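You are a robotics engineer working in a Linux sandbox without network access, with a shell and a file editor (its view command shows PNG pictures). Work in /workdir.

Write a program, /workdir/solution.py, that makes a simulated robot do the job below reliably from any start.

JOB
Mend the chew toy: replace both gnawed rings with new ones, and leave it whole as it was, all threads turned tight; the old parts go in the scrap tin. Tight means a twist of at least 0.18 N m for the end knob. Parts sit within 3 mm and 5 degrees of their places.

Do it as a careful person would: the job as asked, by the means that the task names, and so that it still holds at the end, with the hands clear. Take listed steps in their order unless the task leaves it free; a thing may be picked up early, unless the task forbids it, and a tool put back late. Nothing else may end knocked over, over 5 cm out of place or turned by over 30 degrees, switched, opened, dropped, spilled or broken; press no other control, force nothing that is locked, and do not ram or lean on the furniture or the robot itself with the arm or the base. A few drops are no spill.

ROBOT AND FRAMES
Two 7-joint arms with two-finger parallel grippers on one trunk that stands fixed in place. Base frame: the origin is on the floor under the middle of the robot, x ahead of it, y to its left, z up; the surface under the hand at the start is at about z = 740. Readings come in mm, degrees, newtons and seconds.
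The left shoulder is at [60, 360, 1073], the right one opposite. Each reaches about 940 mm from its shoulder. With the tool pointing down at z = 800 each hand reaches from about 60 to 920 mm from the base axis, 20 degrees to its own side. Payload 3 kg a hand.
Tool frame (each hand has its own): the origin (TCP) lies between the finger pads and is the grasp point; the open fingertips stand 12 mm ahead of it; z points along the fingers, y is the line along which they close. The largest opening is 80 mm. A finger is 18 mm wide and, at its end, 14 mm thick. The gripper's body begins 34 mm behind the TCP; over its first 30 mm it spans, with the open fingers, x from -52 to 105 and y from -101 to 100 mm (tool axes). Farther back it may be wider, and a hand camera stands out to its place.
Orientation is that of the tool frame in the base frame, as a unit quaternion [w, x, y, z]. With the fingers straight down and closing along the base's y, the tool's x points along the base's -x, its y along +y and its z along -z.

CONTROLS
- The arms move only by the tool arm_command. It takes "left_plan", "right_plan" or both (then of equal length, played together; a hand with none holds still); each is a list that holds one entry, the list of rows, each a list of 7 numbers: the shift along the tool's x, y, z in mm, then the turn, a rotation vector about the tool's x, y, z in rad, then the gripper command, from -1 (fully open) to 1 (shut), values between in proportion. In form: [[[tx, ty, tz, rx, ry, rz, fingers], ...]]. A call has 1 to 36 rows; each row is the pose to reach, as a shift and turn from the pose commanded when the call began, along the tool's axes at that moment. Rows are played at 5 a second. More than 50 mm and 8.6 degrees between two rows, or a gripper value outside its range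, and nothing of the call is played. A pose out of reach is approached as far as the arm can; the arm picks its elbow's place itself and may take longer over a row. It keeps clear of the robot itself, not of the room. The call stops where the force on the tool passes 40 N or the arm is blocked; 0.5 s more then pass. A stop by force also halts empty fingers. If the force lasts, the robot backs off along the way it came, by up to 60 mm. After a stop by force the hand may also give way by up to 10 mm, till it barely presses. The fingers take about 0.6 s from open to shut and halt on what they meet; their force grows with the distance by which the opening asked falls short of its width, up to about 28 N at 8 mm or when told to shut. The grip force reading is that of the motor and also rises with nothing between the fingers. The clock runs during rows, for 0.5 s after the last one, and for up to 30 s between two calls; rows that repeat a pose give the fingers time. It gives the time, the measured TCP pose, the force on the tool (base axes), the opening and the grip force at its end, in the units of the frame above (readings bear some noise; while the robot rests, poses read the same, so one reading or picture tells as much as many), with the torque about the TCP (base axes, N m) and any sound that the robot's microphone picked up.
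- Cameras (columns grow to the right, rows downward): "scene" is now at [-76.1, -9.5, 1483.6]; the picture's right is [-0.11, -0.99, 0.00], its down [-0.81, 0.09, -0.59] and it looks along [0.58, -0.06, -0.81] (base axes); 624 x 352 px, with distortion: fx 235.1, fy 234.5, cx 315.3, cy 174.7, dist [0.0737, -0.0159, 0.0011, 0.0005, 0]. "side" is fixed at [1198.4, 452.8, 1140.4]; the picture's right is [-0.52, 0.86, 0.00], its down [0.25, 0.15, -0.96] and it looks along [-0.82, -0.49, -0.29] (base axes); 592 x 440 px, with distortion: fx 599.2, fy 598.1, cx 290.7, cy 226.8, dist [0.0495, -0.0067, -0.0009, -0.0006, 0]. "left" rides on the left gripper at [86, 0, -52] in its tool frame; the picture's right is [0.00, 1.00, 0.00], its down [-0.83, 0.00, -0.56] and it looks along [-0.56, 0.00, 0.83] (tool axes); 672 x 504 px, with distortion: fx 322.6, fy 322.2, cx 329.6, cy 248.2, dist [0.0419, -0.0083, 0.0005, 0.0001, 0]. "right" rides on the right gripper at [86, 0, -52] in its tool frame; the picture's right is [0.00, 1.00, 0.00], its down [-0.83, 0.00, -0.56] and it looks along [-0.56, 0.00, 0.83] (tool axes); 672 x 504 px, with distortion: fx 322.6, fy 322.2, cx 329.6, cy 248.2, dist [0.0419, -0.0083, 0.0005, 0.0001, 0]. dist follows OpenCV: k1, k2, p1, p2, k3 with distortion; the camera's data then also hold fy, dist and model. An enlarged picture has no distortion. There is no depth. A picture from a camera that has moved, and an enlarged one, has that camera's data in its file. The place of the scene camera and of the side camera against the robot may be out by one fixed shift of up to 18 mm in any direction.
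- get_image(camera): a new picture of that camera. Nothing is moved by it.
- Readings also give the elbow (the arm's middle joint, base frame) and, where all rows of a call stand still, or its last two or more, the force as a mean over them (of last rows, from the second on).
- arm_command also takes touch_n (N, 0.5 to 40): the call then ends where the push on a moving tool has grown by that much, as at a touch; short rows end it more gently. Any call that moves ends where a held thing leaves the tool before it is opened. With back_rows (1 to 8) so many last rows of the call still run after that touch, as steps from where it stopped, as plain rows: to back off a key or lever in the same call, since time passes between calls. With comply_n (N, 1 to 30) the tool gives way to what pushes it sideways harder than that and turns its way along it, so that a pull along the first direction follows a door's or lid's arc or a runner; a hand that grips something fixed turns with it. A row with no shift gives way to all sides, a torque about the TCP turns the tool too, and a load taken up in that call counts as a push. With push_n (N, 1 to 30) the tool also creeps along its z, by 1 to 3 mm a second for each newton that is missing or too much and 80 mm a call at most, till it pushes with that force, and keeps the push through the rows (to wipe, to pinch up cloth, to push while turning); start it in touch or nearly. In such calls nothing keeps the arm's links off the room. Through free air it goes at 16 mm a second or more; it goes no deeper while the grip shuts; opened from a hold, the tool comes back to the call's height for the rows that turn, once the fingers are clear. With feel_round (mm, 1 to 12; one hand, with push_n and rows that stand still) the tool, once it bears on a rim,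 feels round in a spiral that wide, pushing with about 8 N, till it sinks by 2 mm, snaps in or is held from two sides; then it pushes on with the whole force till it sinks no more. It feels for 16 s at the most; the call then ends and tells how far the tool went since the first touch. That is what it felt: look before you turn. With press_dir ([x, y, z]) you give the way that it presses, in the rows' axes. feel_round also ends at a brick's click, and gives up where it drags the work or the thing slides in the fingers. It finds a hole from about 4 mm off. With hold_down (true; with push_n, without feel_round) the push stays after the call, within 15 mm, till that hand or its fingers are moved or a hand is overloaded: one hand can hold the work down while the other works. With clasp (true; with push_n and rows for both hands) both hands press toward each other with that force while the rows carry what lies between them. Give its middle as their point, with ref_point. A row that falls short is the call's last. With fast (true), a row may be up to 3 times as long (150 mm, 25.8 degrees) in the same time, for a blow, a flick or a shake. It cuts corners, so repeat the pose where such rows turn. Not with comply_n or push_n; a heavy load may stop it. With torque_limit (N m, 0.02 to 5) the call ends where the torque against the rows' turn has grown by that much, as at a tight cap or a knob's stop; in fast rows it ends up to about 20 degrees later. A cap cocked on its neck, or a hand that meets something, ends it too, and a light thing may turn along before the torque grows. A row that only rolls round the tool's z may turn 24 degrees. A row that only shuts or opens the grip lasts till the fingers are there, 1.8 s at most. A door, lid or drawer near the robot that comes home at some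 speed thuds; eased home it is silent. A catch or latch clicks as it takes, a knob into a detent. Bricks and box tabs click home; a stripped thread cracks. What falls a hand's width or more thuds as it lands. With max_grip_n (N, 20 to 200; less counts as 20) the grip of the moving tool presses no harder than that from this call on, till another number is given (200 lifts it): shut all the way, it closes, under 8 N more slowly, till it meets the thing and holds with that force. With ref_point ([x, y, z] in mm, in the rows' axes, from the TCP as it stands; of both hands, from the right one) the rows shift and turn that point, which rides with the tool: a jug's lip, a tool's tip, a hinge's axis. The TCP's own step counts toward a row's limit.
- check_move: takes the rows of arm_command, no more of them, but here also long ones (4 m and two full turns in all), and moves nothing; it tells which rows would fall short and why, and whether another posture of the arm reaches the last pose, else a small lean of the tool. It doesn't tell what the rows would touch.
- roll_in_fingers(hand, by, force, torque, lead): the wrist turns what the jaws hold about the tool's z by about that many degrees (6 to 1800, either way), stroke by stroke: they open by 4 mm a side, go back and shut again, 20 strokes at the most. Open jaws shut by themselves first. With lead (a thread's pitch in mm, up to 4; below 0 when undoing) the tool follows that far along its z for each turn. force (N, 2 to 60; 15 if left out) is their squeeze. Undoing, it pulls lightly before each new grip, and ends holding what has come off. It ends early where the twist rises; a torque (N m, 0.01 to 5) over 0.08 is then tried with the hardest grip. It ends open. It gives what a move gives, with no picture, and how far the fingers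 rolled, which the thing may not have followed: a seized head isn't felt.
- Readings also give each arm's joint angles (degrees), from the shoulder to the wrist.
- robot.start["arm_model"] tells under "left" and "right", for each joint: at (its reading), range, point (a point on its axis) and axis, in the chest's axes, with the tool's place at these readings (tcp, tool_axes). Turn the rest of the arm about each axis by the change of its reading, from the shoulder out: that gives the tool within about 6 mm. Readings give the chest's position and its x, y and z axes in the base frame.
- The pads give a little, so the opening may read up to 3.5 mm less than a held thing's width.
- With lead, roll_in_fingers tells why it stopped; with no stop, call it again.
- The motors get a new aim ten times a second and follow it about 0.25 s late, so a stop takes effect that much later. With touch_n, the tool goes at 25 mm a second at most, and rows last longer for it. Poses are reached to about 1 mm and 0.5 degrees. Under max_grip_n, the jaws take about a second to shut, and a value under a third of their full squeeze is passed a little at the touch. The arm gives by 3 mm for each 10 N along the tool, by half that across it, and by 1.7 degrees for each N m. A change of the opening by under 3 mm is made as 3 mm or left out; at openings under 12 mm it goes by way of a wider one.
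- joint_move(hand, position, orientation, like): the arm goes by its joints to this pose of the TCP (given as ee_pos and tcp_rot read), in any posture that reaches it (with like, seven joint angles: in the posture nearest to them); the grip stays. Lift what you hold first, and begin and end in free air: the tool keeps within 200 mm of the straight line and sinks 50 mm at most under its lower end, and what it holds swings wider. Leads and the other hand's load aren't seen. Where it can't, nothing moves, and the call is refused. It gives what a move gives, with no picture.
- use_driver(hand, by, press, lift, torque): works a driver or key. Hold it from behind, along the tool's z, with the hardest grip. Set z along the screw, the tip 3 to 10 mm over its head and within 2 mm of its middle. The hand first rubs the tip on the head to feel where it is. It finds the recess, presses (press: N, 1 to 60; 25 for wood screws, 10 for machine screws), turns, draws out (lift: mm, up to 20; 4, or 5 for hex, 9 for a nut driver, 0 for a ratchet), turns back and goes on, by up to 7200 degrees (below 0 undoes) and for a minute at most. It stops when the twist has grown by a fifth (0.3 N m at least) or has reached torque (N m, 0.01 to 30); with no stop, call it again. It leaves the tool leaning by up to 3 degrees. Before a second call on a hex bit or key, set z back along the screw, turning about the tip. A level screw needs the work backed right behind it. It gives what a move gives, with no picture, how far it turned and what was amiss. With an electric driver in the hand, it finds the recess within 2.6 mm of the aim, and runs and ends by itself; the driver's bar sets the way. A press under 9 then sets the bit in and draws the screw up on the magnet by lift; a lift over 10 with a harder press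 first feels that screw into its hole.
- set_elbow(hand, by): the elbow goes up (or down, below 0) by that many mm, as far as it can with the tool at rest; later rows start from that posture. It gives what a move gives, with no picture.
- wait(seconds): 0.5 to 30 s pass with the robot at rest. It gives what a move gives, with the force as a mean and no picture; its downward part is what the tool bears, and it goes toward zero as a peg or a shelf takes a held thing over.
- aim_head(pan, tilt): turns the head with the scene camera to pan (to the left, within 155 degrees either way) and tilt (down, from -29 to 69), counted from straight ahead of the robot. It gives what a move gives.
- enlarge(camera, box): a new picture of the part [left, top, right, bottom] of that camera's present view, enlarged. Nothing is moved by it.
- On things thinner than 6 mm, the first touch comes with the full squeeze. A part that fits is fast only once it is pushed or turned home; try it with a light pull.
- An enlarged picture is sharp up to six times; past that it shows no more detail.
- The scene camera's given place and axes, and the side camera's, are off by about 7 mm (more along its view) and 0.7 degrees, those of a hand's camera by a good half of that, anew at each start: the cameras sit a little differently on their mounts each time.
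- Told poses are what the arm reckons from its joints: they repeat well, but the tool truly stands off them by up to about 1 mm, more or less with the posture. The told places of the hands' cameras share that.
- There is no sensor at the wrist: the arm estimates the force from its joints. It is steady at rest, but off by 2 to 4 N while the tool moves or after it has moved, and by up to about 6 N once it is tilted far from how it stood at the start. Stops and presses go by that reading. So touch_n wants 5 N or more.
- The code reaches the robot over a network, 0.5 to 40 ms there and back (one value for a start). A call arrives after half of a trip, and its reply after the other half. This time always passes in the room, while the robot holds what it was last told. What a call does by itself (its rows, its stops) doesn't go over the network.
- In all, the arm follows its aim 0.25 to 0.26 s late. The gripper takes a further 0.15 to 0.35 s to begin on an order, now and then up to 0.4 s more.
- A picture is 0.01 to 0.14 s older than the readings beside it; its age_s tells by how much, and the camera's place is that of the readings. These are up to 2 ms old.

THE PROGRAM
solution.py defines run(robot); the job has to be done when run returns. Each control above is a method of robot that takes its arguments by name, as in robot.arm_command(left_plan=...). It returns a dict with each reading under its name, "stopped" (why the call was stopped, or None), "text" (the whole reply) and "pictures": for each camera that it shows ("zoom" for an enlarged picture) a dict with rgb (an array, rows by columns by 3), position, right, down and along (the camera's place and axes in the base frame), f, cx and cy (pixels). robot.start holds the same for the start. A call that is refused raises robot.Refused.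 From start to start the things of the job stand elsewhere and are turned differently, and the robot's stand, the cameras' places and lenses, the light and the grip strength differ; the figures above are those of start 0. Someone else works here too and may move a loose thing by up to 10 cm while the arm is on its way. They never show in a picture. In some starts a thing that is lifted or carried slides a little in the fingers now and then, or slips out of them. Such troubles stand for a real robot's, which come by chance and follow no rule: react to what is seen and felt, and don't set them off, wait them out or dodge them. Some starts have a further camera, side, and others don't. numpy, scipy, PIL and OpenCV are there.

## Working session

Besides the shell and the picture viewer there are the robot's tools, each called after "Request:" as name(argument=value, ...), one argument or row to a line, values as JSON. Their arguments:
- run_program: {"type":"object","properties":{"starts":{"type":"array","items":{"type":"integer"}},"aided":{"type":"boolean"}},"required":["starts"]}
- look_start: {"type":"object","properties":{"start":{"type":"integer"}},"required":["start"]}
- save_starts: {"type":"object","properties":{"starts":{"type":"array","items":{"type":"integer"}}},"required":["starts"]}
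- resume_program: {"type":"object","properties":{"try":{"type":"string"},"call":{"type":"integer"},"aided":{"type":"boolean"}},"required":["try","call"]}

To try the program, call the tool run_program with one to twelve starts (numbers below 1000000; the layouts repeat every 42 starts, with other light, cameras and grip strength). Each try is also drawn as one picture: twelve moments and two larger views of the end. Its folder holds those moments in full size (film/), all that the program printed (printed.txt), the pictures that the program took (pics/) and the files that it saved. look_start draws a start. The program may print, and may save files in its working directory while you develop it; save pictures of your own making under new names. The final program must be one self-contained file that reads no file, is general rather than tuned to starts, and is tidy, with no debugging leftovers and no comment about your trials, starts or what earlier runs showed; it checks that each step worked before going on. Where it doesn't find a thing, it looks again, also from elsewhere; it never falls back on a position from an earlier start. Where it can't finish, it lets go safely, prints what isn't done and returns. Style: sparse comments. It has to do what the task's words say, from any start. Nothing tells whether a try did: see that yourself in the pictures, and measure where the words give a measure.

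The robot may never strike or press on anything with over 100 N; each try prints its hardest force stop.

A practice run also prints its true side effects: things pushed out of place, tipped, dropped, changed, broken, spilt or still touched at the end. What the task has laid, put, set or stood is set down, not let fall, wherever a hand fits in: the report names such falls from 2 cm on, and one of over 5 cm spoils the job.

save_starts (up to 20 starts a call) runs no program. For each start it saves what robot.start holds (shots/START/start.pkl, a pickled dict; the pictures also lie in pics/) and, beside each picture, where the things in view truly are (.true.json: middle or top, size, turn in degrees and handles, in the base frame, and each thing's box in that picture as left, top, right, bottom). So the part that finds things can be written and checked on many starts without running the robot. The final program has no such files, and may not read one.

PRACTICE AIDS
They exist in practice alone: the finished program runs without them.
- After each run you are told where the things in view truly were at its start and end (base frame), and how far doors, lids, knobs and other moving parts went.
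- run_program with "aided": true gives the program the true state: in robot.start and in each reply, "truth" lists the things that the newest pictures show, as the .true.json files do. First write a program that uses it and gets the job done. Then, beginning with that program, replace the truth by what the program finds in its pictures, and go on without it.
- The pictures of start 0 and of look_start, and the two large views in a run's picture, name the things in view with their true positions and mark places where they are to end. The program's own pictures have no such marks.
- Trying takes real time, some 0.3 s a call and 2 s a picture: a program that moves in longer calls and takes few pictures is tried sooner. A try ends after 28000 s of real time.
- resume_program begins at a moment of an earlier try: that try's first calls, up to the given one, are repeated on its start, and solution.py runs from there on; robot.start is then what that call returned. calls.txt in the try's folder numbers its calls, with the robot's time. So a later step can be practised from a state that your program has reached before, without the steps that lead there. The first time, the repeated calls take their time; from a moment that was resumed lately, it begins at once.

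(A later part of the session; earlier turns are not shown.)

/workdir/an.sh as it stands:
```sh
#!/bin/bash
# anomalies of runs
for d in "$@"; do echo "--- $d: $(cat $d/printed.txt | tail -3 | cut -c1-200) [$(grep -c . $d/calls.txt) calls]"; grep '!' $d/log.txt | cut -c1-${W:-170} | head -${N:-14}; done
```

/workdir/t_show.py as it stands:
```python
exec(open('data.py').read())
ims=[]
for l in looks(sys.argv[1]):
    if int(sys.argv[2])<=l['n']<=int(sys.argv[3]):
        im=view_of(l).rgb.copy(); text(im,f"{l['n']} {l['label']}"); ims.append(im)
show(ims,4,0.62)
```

```bash
cd /workdir && W=140 N=30 ./an.sh runs/087_* | grep -v 'slide gnawed.*1[123]\. \]\|posture off\|slide knob.* -[0-3]\.[0-9 ]  0\. \]$'
```

```text
--- runs/087_start123: Not done, since neither hand gets there: move treat 2 to the axle; move nub 2 to the axle; screw the knob on tight [252 calls]
155 !  slide gnawed 2 arm_command [ 1.9 -0.2 -9.2  0. ] [ -0.4  -0.8 -12.4  14. ]
158 !  moved scrap tin [378.0, 121.0, 751.0] [378.0, 120.0, 751.0] arm_command ['scrap', 'set_down', 'lower', 'move']
238 !! TROUBLE in approach : the treat 2 does not stay put < approach spot
243 !! TROUBLE in approach : the treat 2 does not stay put < approach spot
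244 !! TROUBLE in bring : neither hand gets there < bring take choose
245 !! TROUBLE in bring : neither hand gets there < bring take choose
246 !! TROUBLE in bring : neither hand gets there < bring take choose
247 !! TROUBLE in bring : neither hand gets there < bring take choose
248 !! TROUBLE in bring : neither hand gets there < bring take choose
249 !! TROUBLE in persist : neither hand gets there < persist
--- runs/087_start124: The chew toy is mended. [476 calls]
140 !  moved scrap tin [512.0, -15.0, 751.0] [511.0, -11.0, 751.0] arm_command ['park', 'leave_knob', 'release', 'grip']
224 !  moved leaflet [479.0, -286.0, 873.0] [479.0, -287.0, 873.0] arm_command ['thread', 'coax_down', 'lower', 'move']
224 !  near leaflet right 3.6 ball 26 link 6
225 !  near leaflet right 3.6 ball 26 link 6
--- runs/087_start125: The chew toy is mended. [517 calls]
292 !  # arm_command | stopped in row 7 (right hand): the held thing left the tool; the commanded pose is now the measured one | []
292 !  slack 0.0 18.3
293 !! TROUBLE in check_load : the part left the fingers < check_load
296 !  note knob False 0.00  end kn [697, -73, 769] y24 t90
298 !  lie knob 1 0.99 [697.1 -73.9 770. ] (92, -66) end kn [697, -73, 769] y24 t90 0.9s
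310 !  lie knob 4 0.92 [696.9 -73.2 768.5] (90, -67) end kn [697, -73, 769] y24 t90 3.1s
316 !  righted right 52.0 7.1 [0.0, 0.4, -0.91] end kn [697, -74, 828] y-3 t91
317 !  slide knob arm_command [ 0.3  0.1 -8.5 91. ] [ 7.8 -0.4 -1.5 15. ]
467 !  # arm_command | stopped in row 6 (right hand): the held thing left the tool; the commanded pose is now the measured one | []
467 !  slack 45.5 0.1
468 !! TROUBLE in check_load : the part left the fingers < check_load
--- runs/087_start126: The chew toy is mended. [461 calls]
--- runs/087_start127: The chew toy is mended. [520 calls]
129 !  # arm_command | stopped in row 3 (left hand): the held thing left the tool; the commanded pose is now the measured one | []
129 !  slack 42.6 0.1
130 !! TROUBLE in check_load : the part left the fingers < check_load
133 !  note knob False 0.26 0.25  end kn [658, 0, 865] y67 t0
261 !  slide gnawed 1 arm_command [ 3.4  0.4 -8.7  1. ] [  2.8  -0.1 -11.6   1. ]
--- runs/087_start128: The chew toy is mended. [463 calls]
166 !  # arm_command | stopped in row 8 (left hand): the held thing left the tool; the commanded pose is now the measured one | []
166 !  slack 47.3 0.0
167 !! TROUBLE in check_load : the part left the fingers < check_load
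171 !  note spacer False 0.48 0.24  spacer [666, -35, 805] y-136 t0
247 !  near leaflet right 8.5 ball 7 link 2
247 !  # arm_command | None | ['the right forearm leant on something, up to 12 N']
248 !  near leaflet right 8.2 ball 7 link 2
248 !  # arm_command | None | ['the right forearm leant on something, up to 13 N']
249 !  near leaflet right 8.2 ball 7 link 2
249 !  # arm_command | None | ['the right forearm leant on something, up to 13 N']
250 !  near leaflet right 8.2 ball 7 link 2
250 !  # arm_command | None | ['the right forearm leant on something, up to 14 N']
251 !  # arm_command | None | ['the right forearm leant on something, up to 14 N']
294 !! TROUBLE in bring : the knob slides in the fingers < bring start_knob check_knob
298 !  # arm_command | stopped in row 8 (left hand): the force on the tool changed by as much as was asked; the commanded pose now lies on t
--- runs/087_start129: The chew toy is mended. [449 calls]
--- runs/087_start130: The chew toy is mended. [442 calls]
--- runs/087_start131: The chew toy is mended. [453 calls]
138 !  # arm_command | stopped in row 9 (right hand): the held thing left the tool; the commanded pose is now the measured one | ['heard: th
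138 !  slack 0.0 28.2
139 !! TROUBLE in check_load : the part left the fingers < check_load
--- runs/087_start132: Not done, since the left hand met something: move treat 1 to the axle; move spacer to the axle; move treat 2 to the axle; move nub 2 to the axle; screw the knob on tight [239 calls]
177 !  slide spacer arm_command [ 2.7  0.5 -9.1  0. ] [  2.8  -0.1 -14.6   4. ]
180 !  slide spacer arm_command [  3.    0.2 -13.9   4. ] [  2.5  -0.1 -13.7   0. ]
180 !  # arm_command | stopped in row 10 (left hand): the force on the tool changed by as much as was asked; the commanded pose now lies on 
210 !  # arm_command | stopped in row 11 (left hand): the force on the tool changed by as much as was asked; the commanded pose now lies on 
210 !! TROUBLE in bring : the left hand met something < bring take pick_up settle move play
216 !  # arm_command | stopped in row 11 (left hand): the force on the tool changed by as much as was asked; the commanded pose now lies on 
216 !! TROUBLE in bring : the left hand met something < bring take pick_up settle move play
222 !  # arm_command | stopped in row 11 (left hand): the force on the tool changed by as much as was asked; the commanded pose now lies on 
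222 !! TROUBLE in bring : the left hand met something < bring take pick_up settle move play
228 !  # arm_command | stopped in row 11 (left hand): the force on the tool changed by as much as was asked; the commanded pose now lies on 
228 !! TROUBLE in bring : the left hand met something < bring take pick_up settle move play
234 !  # arm_command | stopped in row 11 (left hand): the force on the tool changed by as much as was asked; the commanded pose now lies on 
234 !! TROUBLE in bring : the left hand met something < bring take pick_up settle move play
236 !! TROUBLE in persist : the left hand met something < persist
--- runs/087_start133: The chew toy is mended. [451 calls]
259 !! TROUBLE in approach : the nub 2 does not stay put < approach spot
--- runs/087_start134: The chew toy is mended. [468 calls]
```

```bash
cd /workdir && awk '$1>=203' runs/087_start132/log.txt | cut -c1-130; ls runs/087_start132/*.pkl runs/087_start123/*.pkl | tr '\n' ' '; awk '$1>=234 && $1<=244' runs/087_start123/log.txt | cut -c1-150; python3 t_show.py runs/087_start132 207 233
```

```text
203    in tin True 0.98 0.84 {'gnawed 2': array([456.6,  44.1]), 'gnawed 1': array([457.3, 102.2])} gnawed [458, 102, 751] y-26 t0
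203 == bring treat 1 axle t 286.1
208    note treat 1 True 1.00 [801.4 195.9   0. ] new tr [615, -5, 747] y54 t0 | new tr [801, 197, 747] y-25 t0
208       at left [800.6 201.3 805.6] heading -90 clear [88.6]
210 !  # arm_command | stopped in row 11 (left hand): the force on the tool changed by as much as was asked; the commanded pose no
210 !! TROUBLE in bring : the left hand met something < bring take pick_up settle move play
210 == back_off t 297.3 [801.9 200.1 768.6] 63.7
212 == bring treat 1 axle t 300.1
214    note treat 1 True 1.00 [801.2 196.5   0. ] new tr [615, -5, 747] y54 t0 | new tr [801, 197, 747] y-25 t0
214       at left [800. 199. 806.] heading -60 clear [66.7]
216 !  # arm_command | stopped in row 11 (left hand): the force on the tool changed by as much as was asked; the commanded pose no
216 !! TROUBLE in bring : the left hand met something < bring take pick_up settle move play
216 == back_off t 307.1 [800.3 198.5 764.2] 63.8
218 == bring treat 1 axle t 310.2
220    note treat 1 True 1.00 [801.4 196.5   0. ] new tr [615, -5, 747] y54 t0 | new tr [801, 197, 747] y-25 t0
220       at left [800.6 199.8 805.6] heading -90 clear [87.6]
222 !  # arm_command | stopped in row 11 (left hand): the force on the tool changed by as much as was asked; the commanded pose no
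222 !! TROUBLE in bring : the left hand met something < bring take pick_up settle move play
222 == back_off t 317.1 [801.5 200.  768.7] 63.8
224 == bring treat 1 axle t 319.7
226    note treat 1 True 1.00 [801.3 196.4   0. ] new tr [615, -5, 747] y54 t0 | new tr [801, 197, 747] y-25 t0
226       at left [799.9 198.9 805.7] heading -60 clear [66.4]
228 !  # arm_command | stopped in row 11 (left hand): the force on the tool changed by as much as was asked; the commanded pose no
228 !! TROUBLE in bring : the left hand met something < bring take pick_up settle move play
228 == back_off t 332.6 [800.4 198.7 763.4] 63.8
230 == bring treat 1 axle t 335.6
232    note treat 1 True 1.00 [801.2 196.2   0. ] new tr [615, -5, 747] y54 t0 | new tr [801, 197, 747] y-25 t0
232       at left [799.4 198.  806.1] heading -30 clear [28.5]
234 !  # arm_command | stopped in row 11 (left hand): the force on the tool changed by as much as was asked; the commanded pose no
234 !! TROUBLE in bring : the left hand met something < bring take pick_up settle move play
234 == back_off t 349.6 [797.9 198.6 760.2] 63.8
236 !! TROUBLE in persist : the left hand met something < persist
236 == withdraw t 352.5 [798.6 198.3 806.1] 75.8
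runs/087_start123/state_0.pkl runs/087_start123/state_132.pkl runs/087_start123/state_147.pkl runs/087_start123/state_15.pkl runs/087_start123/state_161.pkl runs/087_start123/state_178.pkl runs/087_start123/state_192.pkl runs/087_start123/state_212.pkl runs/087_start123/state_234.pkl runs/087_start123/state_249.pkl runs/087_start132/state_0.pkl runs/087_start132/state_134.pkl runs/087_start132/state_15.pkl runs/087_start132/state_151.pkl runs/087_start132/state_165.pkl runs/087_start132/state_183.pkl runs/087_start132/state_203.pkl runs/087_start132/state_236.pkl 234    tops spacer True 1.00 chew t [576, 151, 797] y-137 t0 spacer [576, 151, 805] y-155 t0
234 == bring treat 2 axle t 342.7
238    note treat 2 True 1.00 [825.9 -45.2   0. ] new tr [826, -45, 747] y-42 t0 | new tr [576, 151, 791] y87 t0
238 !! TROUBLE in approach : the treat 2 does not stay put < approach spot
238 == back_off t 349.0 [802.   14.1 805.7] 66.0
239 == bring treat 2 axle t 350.4
243    note treat 2 True 1.00 [831.9 -57.6   0. ] new tr [831, -57, 747] y-43 t0 | new tr [576, 151, 791] y87 t0
243 !! TROUBLE in approach : the treat 2 does not stay put < approach spot
243 == back_off t 366.8 [824.6 -36.9 805.7] 75.8
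244 == bring treat 2 axle t 367.8
244 !! TROUBLE in bring : neither hand gets there < bring take choose
244 == back_off t 367.8 [824.7 -36.9 806.2] 75.8
```

View /workdir/v/a.jpg

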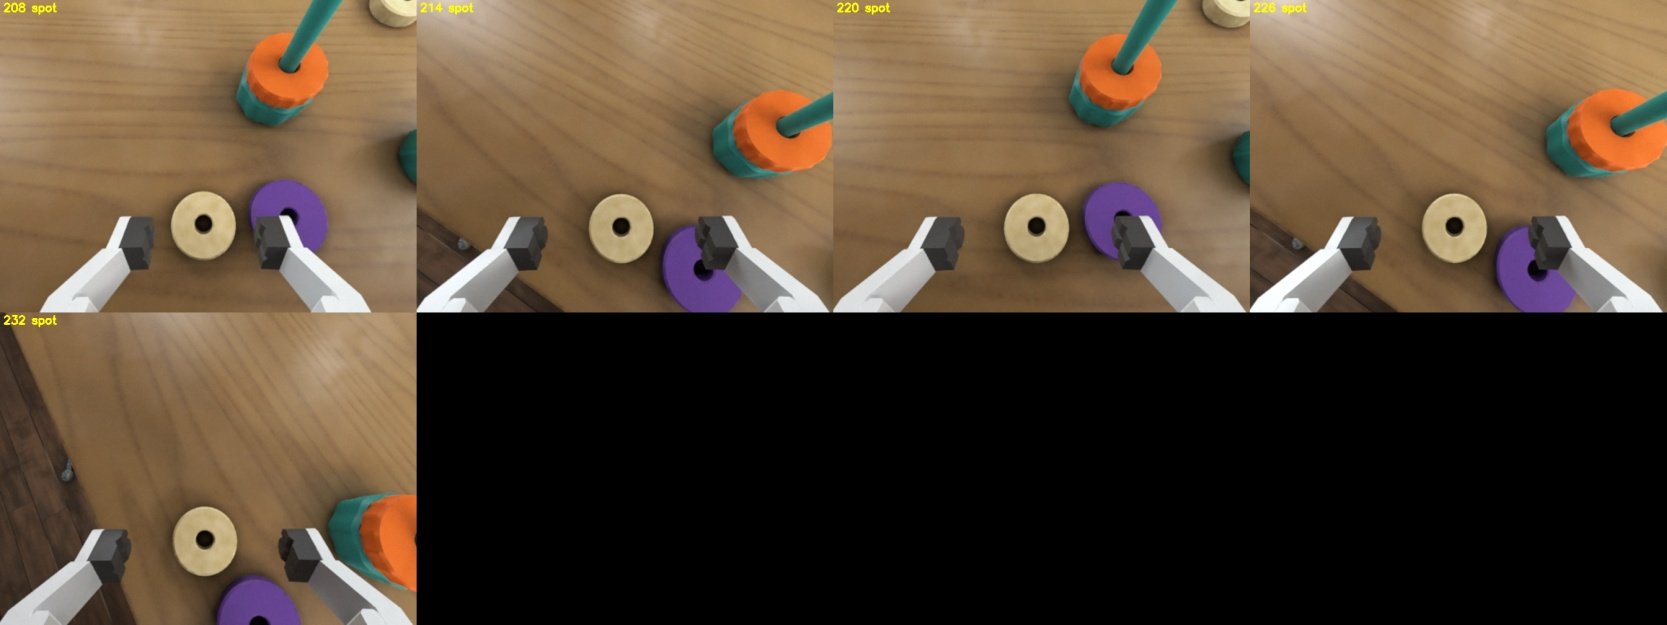

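```bash
cd /workdir && ls && wc -l src/* && cat mk.sh && cat src/f_job.py
```

```text
an.sh
data.py
dr.sh
edit.py
ex
last.sh
m.py
mk.sh
mont.py
off.py
pics
res.sh
runs
shots
solution.py
src
src_v1
src_v2
start0
summ.py
t.py
t2.py
t_a.py
t_cal.py
t_close.py
t_col.py
t_g.py
t_l2.py
t_lie.py
t_show.py
t_survey.py
t_thread.py
t_w.py
v
  216 src/a_kin.py
  463 src/b_move.py
  103 src/c_view.py
  191 src/d_find.py
  215 src/e_eyes.py
  527 src/f_job.py
 1715 total
#!/bin/bash
cd /workdir; cat src/*.py "$@" > solution.py; python3 -c "import ast;ast.parse(open('solution.py').read())"


# ---------------------------------------------------------------- ways to things

Way = namedtuple('Way', 'cost tilt legs')


def grip_path(name, xy, heading, tilt, stations, lean=0.0):
    """Tool poses for a held part; a station tells how far short of the spot its underside is, and how high."""
    hold = spin(UP, heading) @ spin([0, 1, 0], lean) @ kind_of(name).hold
    return [(at(xy, z) - short * toward(heading) - hold, tool_axes(heading, tilt - lean)) for short, z in stations]


def table_leg(room, name, tilt):
    """Where room is scarce, a ring may be taken nearer to the fingertips."""
    grips = np.array(list(itertools.product(range(0, 360, 10), [0] if name == 'knob' else [0, 5])))
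    return Leg([grip_path(name, room.spots[name], heading, tilt, [(short, TABLE + 50), (short, TABLE)])
                for heading, short in grips], (name, 'table'), 2.0 * grips[:, 1])


def parking_leg(room, name, tilt):
    spots, costs = room.parking(name)
    headings, stations = range(0, 360, 30), ((55, TABLE + 50), (0, TABLE + 50), (0, TABLE))
    return Leg([grip_path(name, xy, heading, tilt, stations) for xy in spots for heading in headings],
               (name, 'table'), np.repeat(costs, len(headings)))


def axle_leg(room, name, tilt):
    if name == 'knob':
        return screw_leg(room, 1 if name in room.stack else -1)
    high, rings = TABLE + AXLE_HEIGHT + 14, len(room.stack) - (name in room.stack)
    stations = (64, high), (0, high), (0, level(rings))
    return Leg([grip_path(name, room.spots['toy'], heading, tilt, stations) for heading in range(0, 360, 10)], ('toy',))


def screw_leg(room, way):
    """Down to the knob and through one stroke."""
    paths = []
    for heading in range(0, 360, 12):
        paths.append(grip_path('knob', room.spots['toy'], heading, 0, [(45, level(5) + 50), (0, level(5) + 50)]))
        for turn in np.linspace(0, STROKE, 7):
            paths[-1] += grip_path('knob', room.spots['toy'], heading + way * turn, 0, [(0, level(5))])
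    return Leg(paths, ('toy',))


def tin_leg(room, name, tilt):
    """Along the tin's length the fingers fit inside it; across, they let go from a little higher."""
    ends = [room.tin[:2] + side * 29 * toward(room.tin[2] + 90)[:2] for side in (1, -1)]
    for taken in room.scrapped.values():
        ends = [max(ends, key=lambda xy: norm(xy - taken))]
    paths, extra = [], []
    for xy, turn in itertools.product(ends, range(0, 360, 15)):
        heading, across, high = room.tin[2] + turn, abs(wrap(turn - 90, 180)) > 30, TIN_FLOOR + 45
        paths.append(grip_path(name, room.tin, heading, tilt, [(95, high + 45), (50, high + 10)], 12)
                     + grip_path(name, xy, heading, tilt, [(0, high), (0, TIN_FLOOR + 6 + 11 * across)], 12))
        extra.append(15.0 * across)
    return Leg(paths, ('tin', 'table'), np.array(extra))


def righting_leg(room, name, lie, tilt):
    """Grips on a tumbled part that bring it upright, or from its head onto its side, once the fingers have the tilt."""
    paths, extra, tcp = [], [], lie.centre + 8 * UP
    reach = kind_of(name).radius + 9
    tips = np.array([(x, side * (reach + y), FINGERTIP) for x in (-9, 9) for y in (0, 7, 14) for side in (1, -1)])
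    for heading, lean in itertools.product(range(0, 360, 15), range(-36, 67, 6)):
        _, y, z = tool_axes(heading, lean).T
        skew, y = y @ lie.axis, unit(y - (y @ lie.axis) * lie.axis)
        x = unit(np.cross(y, z))
        rot = np.column_stack([x, y, np.cross(x, y)])
        left = np.degrees(np.arccos(0.999 * tool_axes(0, tilt)[2] @ rot.T @ lie.axis))
        left = abs(left - 90) if lie.axis[2] < -0.3 else left
        corners = tcp + np.vstack([tips, GRIPPER_CORNERS]) @ rot.T
        walls = np.abs(room.tin_gap(corners)).min()
        if abs(skew) < 0.4 and left < 20 and corners[:, 2].min() > TABLE + 1:
            paths.append([(tcp + 60 * UP, rot), (tcp, rot), (tcp + 60 * UP, tool_axes(heading, lean))])
            extra.append(left / 3 + 10 * abs(skew) + 5 * max(6 - walls, 0))
    return Leg(paths, ('tin', 'table'), np.array(extra))


def meeting(hand):
    """Where a hand is to hold the toy by its knob, and the other hand's way to the base there."""
    pos, rot = hand.aim
    inward = unit((hand.other.arm.shoulder - pos) * [1, 1, 0])
    best = None
    for shift, lift in itertools.product((0, 70, 140, 210), (52, 70, 100)):
        extra = shift / 15 + lift / 4
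        if best and best[1].cost < extra:
            continue
        site = pos + shift * inward + lift * UP
        held, reached = hand.arm.follow(hand.joints[None], site[None], rot[None])
        base = at(site, TABLE + lift + BASE_HEIGHT / 2)
        if not reached[0] or hand.strain(held, ('toy',))[0] > 20 or hand.room.gap(base, ('toy',)) < 45:
            continue
        paths = [[(base - back * toward(heading) + up * UP, tool_axes(heading, 88))
                  for back, up in ((170, 35), (100, 10), (50, 0), (3, 0))] for heading in range(0, 360, 10)]
        plan = hand.other.plan(Leg(paths, ('toy', 'hands'), extra), held[0])
        if plan and (best is None or plan.cost < best[1].cost):
            best = site, plan
    if best is None:
        raise Trouble('the second hand cannot get at the toy')
    return best


# ---------------------------------------------------------------- the job

class Job:
    """Each step tells whether it is done, and picks up from the known state when it is run again."""

    def __init__(self, robot):
        self.link, self.room = Link(robot), Room()
        self.hands = [Hand(self.link, self.room, name) for name in HANDS]
        self.hands[0].other, self.hands[1].other = self.hands[::-1]
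        self.hand = self.hands[0]
        self.eyes = Eyes(self.link, self.room)

    def steps(self):
        yield 'find the parts', self.survey
        for name, goal in (('knob', 'table'), ('nub 2', 'table'), ('gnawed 2', 'tin'), ('spacer', 'table'),
                           ('gnawed 1', 'tin'), ('treat 1', 'axle'), ('spacer', 'axle'), ('treat 2', 'axle'),
                           ('nub 2', 'axle')):
            yield f'move {name} to the {goal}', partial(self.bring, name, goal)
        yield 'screw the knob on tight', lambda: self.bring('knob', 'axle') and self.screw_down() and self.make_tight()

    def persist(self, step):
        reasons = ['it does not take']
        for _ in range(ATTEMPTS):
            try:
                if step():
                    return
            except Trouble as trouble:
                reasons.append(str(trouble))
                if isinstance(trouble, Blocked):
                    self.room.mishaps.append(self.hand.pose)
                    self.hand.jolted = True
                self.back_off()
                if reasons.count(reasons[-1]) > 4:
                    break
        raise Trouble(reasons[-1])

    def back_off(self):
        """Takes the hand up into free air, with its part if that is a loose one."""
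        hand = self.hand
        for _ in range(2):
            with suppress(Trouble):
                if hand.part in self.room.stack or (hand.part is None and hand.width < 60):
                    hand.release(14)
                at_toy = 'toy' in self.room.spots and norm(hand.aim[0][:2] - self.room.spots['toy']) < 70
                missing = TABLE + (165 if at_toy else 65) - hand.aim[0][2]
                if missing > 3:
                    hand.rise(missing, step=8)
                if hand.part is None:
                    hand.grip(76)
                return

    def withdraw(self):
        """Sets down what is still held and takes both hands away."""
        with suppress(Trouble):
            self.persist(lambda: self.hand.part is None or self.park(self.hand.part))
        if self.hand.part:
            with suppress(Trouble):
                self.hand.lower(self.hand.underside(self.hand.part)[2] - TABLE, step=5)
                self.hand.release(14)
            self.back_off()
        for hand in (self.hand, self.hand.other):
            with suppress(Trouble):
                hand.retire()

    def survey(self):
        for hand, side in zip(self.hands, (1, -1)):
            hand.rest = hand.reach(np.array([380, side * 450, TABLE + 410]), tool_axes(180, 0))
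            self.eyes.look(hand)
        self.hand.other.retire()
        self.eyes.look(self.hand.other)
        return self.eyes.survey(self.hand)

    def choose(self, ways, right_cost=3.0):
        """Takes the easiest way and hand, and sends the other hand off; gives the posture for the second leg."""
        least, best = np.inf, None
        for way, (hand, cost) in itertools.product(ways, zip(self.hands, (0.0, right_cost))):
            cost, postures = cost + way.cost + 2.0 * hand.resting, [None]
            for leg in way.legs[::-1]:
                plan = hand.plan(leg, hand.other.rest, postures[-1]) if cost < least else None
                cost += plan.cost if plan else np.inf
                postures.append(plan and plan.posture)
            if cost < least:
                least, best = cost, (hand, way.tilt, postures[-2])
        if best is None:
            raise Trouble('neither hand gets there')
        self.hand, self.hand.tilt, later = best
        self.hand.other.retire()
        return later

    def approach(self, leg, thing=None, near=None):
        """Goes to the start of a leg and gives its path, shifted to where the thing is seen from there."""
        plan = self.hand.plan(leg, near=near)
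        if plan is None:
            raise Trouble(f'the {thing or "table"} is out of reach')
        path = self.hand.part and self.hand.carry(leg, plan.cost + 70)
        if not path:
            self.hand.travel(plan.posture)
        shift = at(self.eyes.spot(self.hand, thing), 0) if thing else 0
        return [(pos + shift, rot) for pos, rot in path or plan.path]

    # ------------------------------------------------------------ moving parts

    def holder_of(self, name):
        room = self.room
        holders = {'axle': room.stack, 'table': room.spots, 'tin': room.scrapped, 'hand': [self.hand.part]}
        return next((holder for holder, names in holders.items() if name in names), None)

    def bring(self, name, goal):
        """Takes a part to its goal, or to a free spot from where another grip or hand gets it there."""
        leg, put = {'table': (parking_leg, self.park), 'tin': (tin_leg, self.scrap),
                    'axle': (axle_leg, self.start_knob if name == 'knob' else self.thread)}[goal]
        if self.holder_of(name) is None:
            self.recover(name)
        if self.holder_of(name) not in (goal, 'hand'):
            self.take(name, leg)
        if self.holder_of(name) == 'hand':
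            hand, tilt = self.hand, kind_of(name).tilt
            direct = hand.tilt == tilt and not hand.jolted and hand.plan(leg(self.room, name, tilt))
            (put if direct else self.park)(name)
        return self.holder_of(name) == goal

    def recover(self, name):
        """Finds a part that got away: on the table, on the axle or in the tin."""
        room, near, tilt = self.room, self.room.last_held, kind_of(name).tilt
        if self.eyes.note(self.eyes.look(self.hand), name, near, 120):
            return
        if norm(near - room.spots['toy']) < 90:
            self.choose([Way(0, tilt, [axle_leg(room, name, tilt)])])
            self.approach(axle_leg(room, name, tilt))
            if self.eyes.tops_axle(self.hand, name):
                room.stack.append(name)
                return
        if name.startswith('gnawed') and self.eyes.new_in_tin(self.eyes.look_down(self.hand, room.tin, 250), name):
            return
        lie = self.eyes.locate(self.hand, name, near)
        if name.startswith('gnawed') and room.tin_gap(at(lie.centre, TABLE)) < -12:
            room.scrapped[name] = lie.centre[:2]
        elif lie.axis[2] > 0.99 and lie.centre[2] < TABLE + kind_of(name).height and room.tin_gap(lie.centre) > 0:
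            room.spots[name] = lie.centre[:2]
        else:
            self.set_right(name, lie)

    def set_right(self, name, lie):
        """Picks up a part that has tumbled, turns it and puts it on a free spot."""
        room = self.room
        self.open_for(name)
        later = self.choose([Way(0, tilt, (righting_leg(room, name, lie, tilt), parking_leg(room, name, tilt)))
                             for tilt in (24.0, 52.0, 38.0, 8.0, -8.0, -24.0)])
        hand = self.hand
        above, (pos, rot), level_jaws = self.approach(righting_leg(room, name, lie, hand.tilt), near=later)
        hand.settle(pos + 35 * UP, rot)
        hand.lower(35, step=4)
        self.close_on(name)
        turn = tool_axes(0, hand.tilt) @ rot.T
        hand.sag = max(turn[2] @ (pos - lie.centre) + depth_below(name, turn @ lie.axis) + kind_of(name).hold[2], 0)
        hand.move(*above, step=8)
        hand.move(*level_jaws)

    def open_for(self, name):
        for hand in self.hands:
            hand.opening = 2 * kind_of(name).radius + 18

    def take(self, name, goal_leg):
        room, kind, on_axle = self.room, kind_of(name), name in self.room.stack
        source = axle_leg if on_axle else table_leg
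        ways = [(0, kind.tilt, goal_leg), (15, kind.tilt, parking_leg)]
        if kind.tilt and not on_axle:
            ways += [(18, tilt, parking_leg) for tilt in (24.0, 0.0, 52.0)]
            room.avoided.append(room.spots[name])
        self.open_for(name)
        later = self.choose([Way(cost, tilt, (source(room, name, tilt), leg(room, name, tilt)))
                             for cost, tilt, leg in ways])
        path = self.approach(source(room, name, self.hand.tilt), 'toy' if on_axle else name, later)
        (self.pick_up if not on_axle else self.unscrew if name == 'knob' else self.pull_off)(name, path)

    def close_on(self, name):
        """Grips a part, a little deeper if it has given way."""
        hand, kind = self.hand, kind_of(name)
        grips = [partial(hand.grip, kind.squeeze - deeper) for deeper in (0, 3.5)]
        if name.startswith('treat') and np.mean([self.room.squashed[f'gnawed {k}'] for k in (1, 2)]) < SOFT_WIDTH:
            grips = [partial(hand.pinch, LIGHT_SQUEEZE)] * 3 + grips
        for grip in grips:
            with suppress(Blocked):
                grip()
            if hand.reading('gripper_force') > 3 and -9 < hand.width - 2 * kind.radius < 3:
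                hand.part, hand.sag, hand.jolted = name, 0.0, False
                self.room.squashed[name] = hand.width
                return
        raise Blocked(f'the fingers missed {name}')

    def pick_up(self, name, path):
        above, down = path
        self.hand.move(*above)
        self.hand.settle(*down)
        self.close_on(name)
        del self.room.spots[name]
        self.hand.move(*above, step=10)

    def pull_off(self, name, path):
        hand, (aside, above, down) = self.hand, path
        hand.move(*above)
        hand.settle(*down)
        self.close_on(name)
        self.room.stack.pop()
        hand.rise(above[0][2] - down[0][2], step=6)
        hand.move(*aside)

    def set_down(self, path):
        """Lowers the held part by touch, since it may have slid down in the fingers."""
        hand, z = self.hand, path[-1][0][2] + self.hand.sag + 0.7
        hand.move(*path[-2])
        hand.lower(hand.aim[0][2] - z, step=5)
        if hand.pose[0][2] > z + 0.5 * kind_of(hand.part).height + 10:
            raise Blocked(f'something is in the way of {hand.part}')

    def park(self, name):
        room, hand = self.room, self.hand
        path = self.approach(parking_leg(room, name, hand.tilt))
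        xy = (path[-1][0] + hand.underside(name) - hand.pose[0])[:2]
        if not self.eyes.vacant(hand, xy):
            room.avoided.append(xy)
            return False
        self.set_down(path)
        if name == 'knob':
            self.leave_knob()
        else:
            hand.release(14)
        hand.move(*path[-2], step=15)
        return self.eyes.note(self.eyes.look(hand), name, xy, 30)

    def scrap(self, name):
        hand = self.hand
        path = self.approach(tin_leg(self.room, name, hand.tilt), 'tin')
        self.set_down(path)
        hand.release(8)
        hand.move(*path[-2], step=15)
        self.eyes.new_in_tin(self.eyes.look(hand), name)

    def thread(self, name):
        hand = self.hand
        aside, (pos, rot), down = self.approach(axle_leg(self.room, name, hand.tilt), 'toy')
        pos = pos - self.eyes.ring_offset(hand)
        hand.move(pos, rot)
        hand.settle(pos - 9 * UP, rot)
        if not hand.coax_down(down[0][2] + 1):
            raise Blocked(f'{name} does not go down the axle')
        hand.release(14)
        hand.rise(pos[2] - hand.aim[0][2])
        hand.move(*aside)
        if self.eyes.tops_axle(hand, name):
            self.room.stack.append(name)

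    # ------------------------------------------------------------ the knob

    def seize_knob(self, pos, rot):
        self.hand.settle(pos + (self.room.knob_level - level(5)) * UP, rot)
        self.close_on('knob')

    def leave_knob(self):
        """Lets go of the knob. If it hangs on a pad, it is rocked off against what it stands on."""
        hand, (pos, rot) = self.hand, self.hand.aim
        for lean in (15, -15, 20, -20, 0):
            hand.release(14)
            if not self.eyes.knob_clings(hand):
                return
            hand.move(pos + 8 * UP, rot @ spin([0, 1, 0], lean), step=3)
            hand.move(pos - 12 * UP, step=1.5)
            hand.move(pos, rot, step=3)
            self.close_on('knob')
        raise Trouble('the knob hangs on a finger')

    def stroke(self, angle):
        """Turns the held knob while pressing the toy down, so that the table holds its base."""
        hand = self.hand
        bend = hand.press(min(0.55 * hand.reading('gripper_force'), 18))
        hand.twist(np.sign(angle) * 4, PITCH)
        hand.twist(angle - np.sign(angle) * 4, PITCH)
        self.room.slack += angle
        hand.move(hand.aim[0] - bend, step=5)

    def knob_lifts_off(self):
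        """Lifts the knob in stages, since it may slide in the fingers; if the toy comes along, it is set back."""
        hand, room = self.hand, self.room
        z, seen = hand.aim[0][2], [self.eyes.spacer_height(hand)]
        room.stack.remove('knob')
        for height in (7, 14, 19):
            hand.rise(height, step=height / 2.5)
            seen.append(self.eyes.spacer_height(hand))
            if seen[-1] - seen[-2] > 0.4 * height:
                room.stack.append('knob')
                hand.lower(hand.aim[0][2] - z, step=3)
                return False
        room.slack = THREAD_TURN
        return True

    def unscrew(self, name, path):
        """A knob that hangs on the thread's very start is screwed in by a stroke, and then out again."""
        hand, room = self.hand, self.room
        hand.move(*path[1])
        for _ in range(24):
            self.seize_knob(*path[2])
            self.stroke(STROKE)
            if room.slack <= THREAD_TURN:
                hand.release(14)
                hand.twist(-STROKE)
            elif self.knob_lifts_off():
                return
            else:
                hand.release(14)
                self.seize_knob(*path[-1])
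                room.slack = THREAD_TURN
                self.stroke(-STROKE)
                hand.release(14)
        raise Trouble(f'the {name} does not come off')

    def start_knob(self, name):
        """Sets the knob on the axle and turns it so that the thread takes."""
        hand, room = self.hand, self.room
        self.eyes.check_knob(hand)
        path = self.approach(screw_leg(room, -1), 'toy')
        self.eyes.check_knob(hand)
        hand.move(*path[1])
        hand.settle(path[2][0] + 26 * UP, path[2][1])
        hand.lower(16, step=3)
        room.stack.append(name)
        room.slack = THREAD_TURN
        self.stroke(-STROKE)
        if self.knob_lifts_off():
            raise Blocked('the thread does not take')
        self.leave_knob()
        hand.move(path[1][0], step=8)
        hand.twist(STROKE)
        if not self.eyes.tops_axle(hand, name):
            room.stack.remove(name)

    def screw_down(self):
        hand, room = self.hand, self.room
        if room.slack <= 0:
            return True
        path = self.approach(screw_leg(room, -1), 'toy')
        hand.move(*path[1])
        while room.slack > 0:
            angle = min(room.slack, STROKE)
            self.seize_knob(*path[2])
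            self.stroke(-angle)
            if room.slack > 0:
                hand.release(14)
            else:
                self.leave_knob()
            hand.twist(angle)
        hand.move(*path[1], step=12)
        gap = self.knob_gap()
        room.slack = 360 * gap / PITCH if gap > 2 else 0
        return room.slack == 0

    def knob_gap(self):
        """How far the knob stands above its seat, as felt with the fingertips."""
        hand, above, seat = self.hand, self.hand.aim, TABLE + TOY_HEIGHT + FINGERTIP
        hand.opening = 16
        hand.move(at(above[0], seat + 13), step=2)
        hand.lower(22, step=2)
        gap = hand.pose[0][2] - seat
        hand.move(*above, step=12)
        return gap

    def make_tight(self):
        """The table can't hold the base against the last twist, so the toy is lifted into the other hand for it."""
        self.choose([Way(0, 0.0, [screw_leg(self.room, -1)])], right_cost=-25)
        hand, helper = self.hand, self.hand.other
        hand.opening, helper.opening = 76, 80
        path = self.approach(screw_leg(self.room, -1), 'toy')
        hand.move(*path[1])
        hand.twist(-STROKE / 2)
        self.seize_knob(*path[5])
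        (pos, rot), (site, plan) = hand.aim, meeting(hand)
        helper.travel(plan.posture)
        hand.move(at(pos, site[2]), step=8)
        hand.move(site, step=15)
        turn = wrap(bearing(plan.path[0][1][:, 2]) + 20 - hand.heading, 180)
        hand.twist(turn)
        tight = False
        with suppress(Blocked):
            tight = self.twist_against(helper, plan.path)
        with suppress(Blocked):
            helper.grip(80)
            for pose in plan.path[-2::-1]:
                helper.move(*pose)
        hand.twist(tight * OVERRUN - turn)
        hand.move(at(pos, site[2]), step=15)
        hand.move(pos + 10 * UP, step=10)
        hand.move(pos - UP, step=3)
        self.leave_knob()
        hand.rise(50)
        helper.retire()
        self.room.slack = 0 if tight else 2 * STROKE
        return self.eyes.note(self.eyes.look(hand), 'toy', pos, 30) and tight

    def twist_against(self, helper, path):
        hand = self.hand
        for pose in path[1:-1]:
            helper.move(*pose)
            hand.check_load()
        helper.settle(*path[-1])
        if abs(helper.grip(0) - 2 * kind_of('knob').radius) > 3.5:
            raise Blocked('the second hand missed the base')
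        idle = max(hand.reading('ft_torque')[2], 0)
        for _ in range(45):
            hand.twist(-0.9, PITCH)
            if hand.reading('ft_torque')[2] - idle > TIGHT:
                return True
        return False


def run(robot):
    job = Job(robot)
    steps = list(job.steps())
    try:
        while steps:
            job.persist(steps[0][1])
            del steps[0]
        print('The chew toy is mended.')
    except Trouble as trouble:
        print(f'Not done, since {trouble}:', '; '.join(what for what, _ in steps))
    job.withdraw()
```

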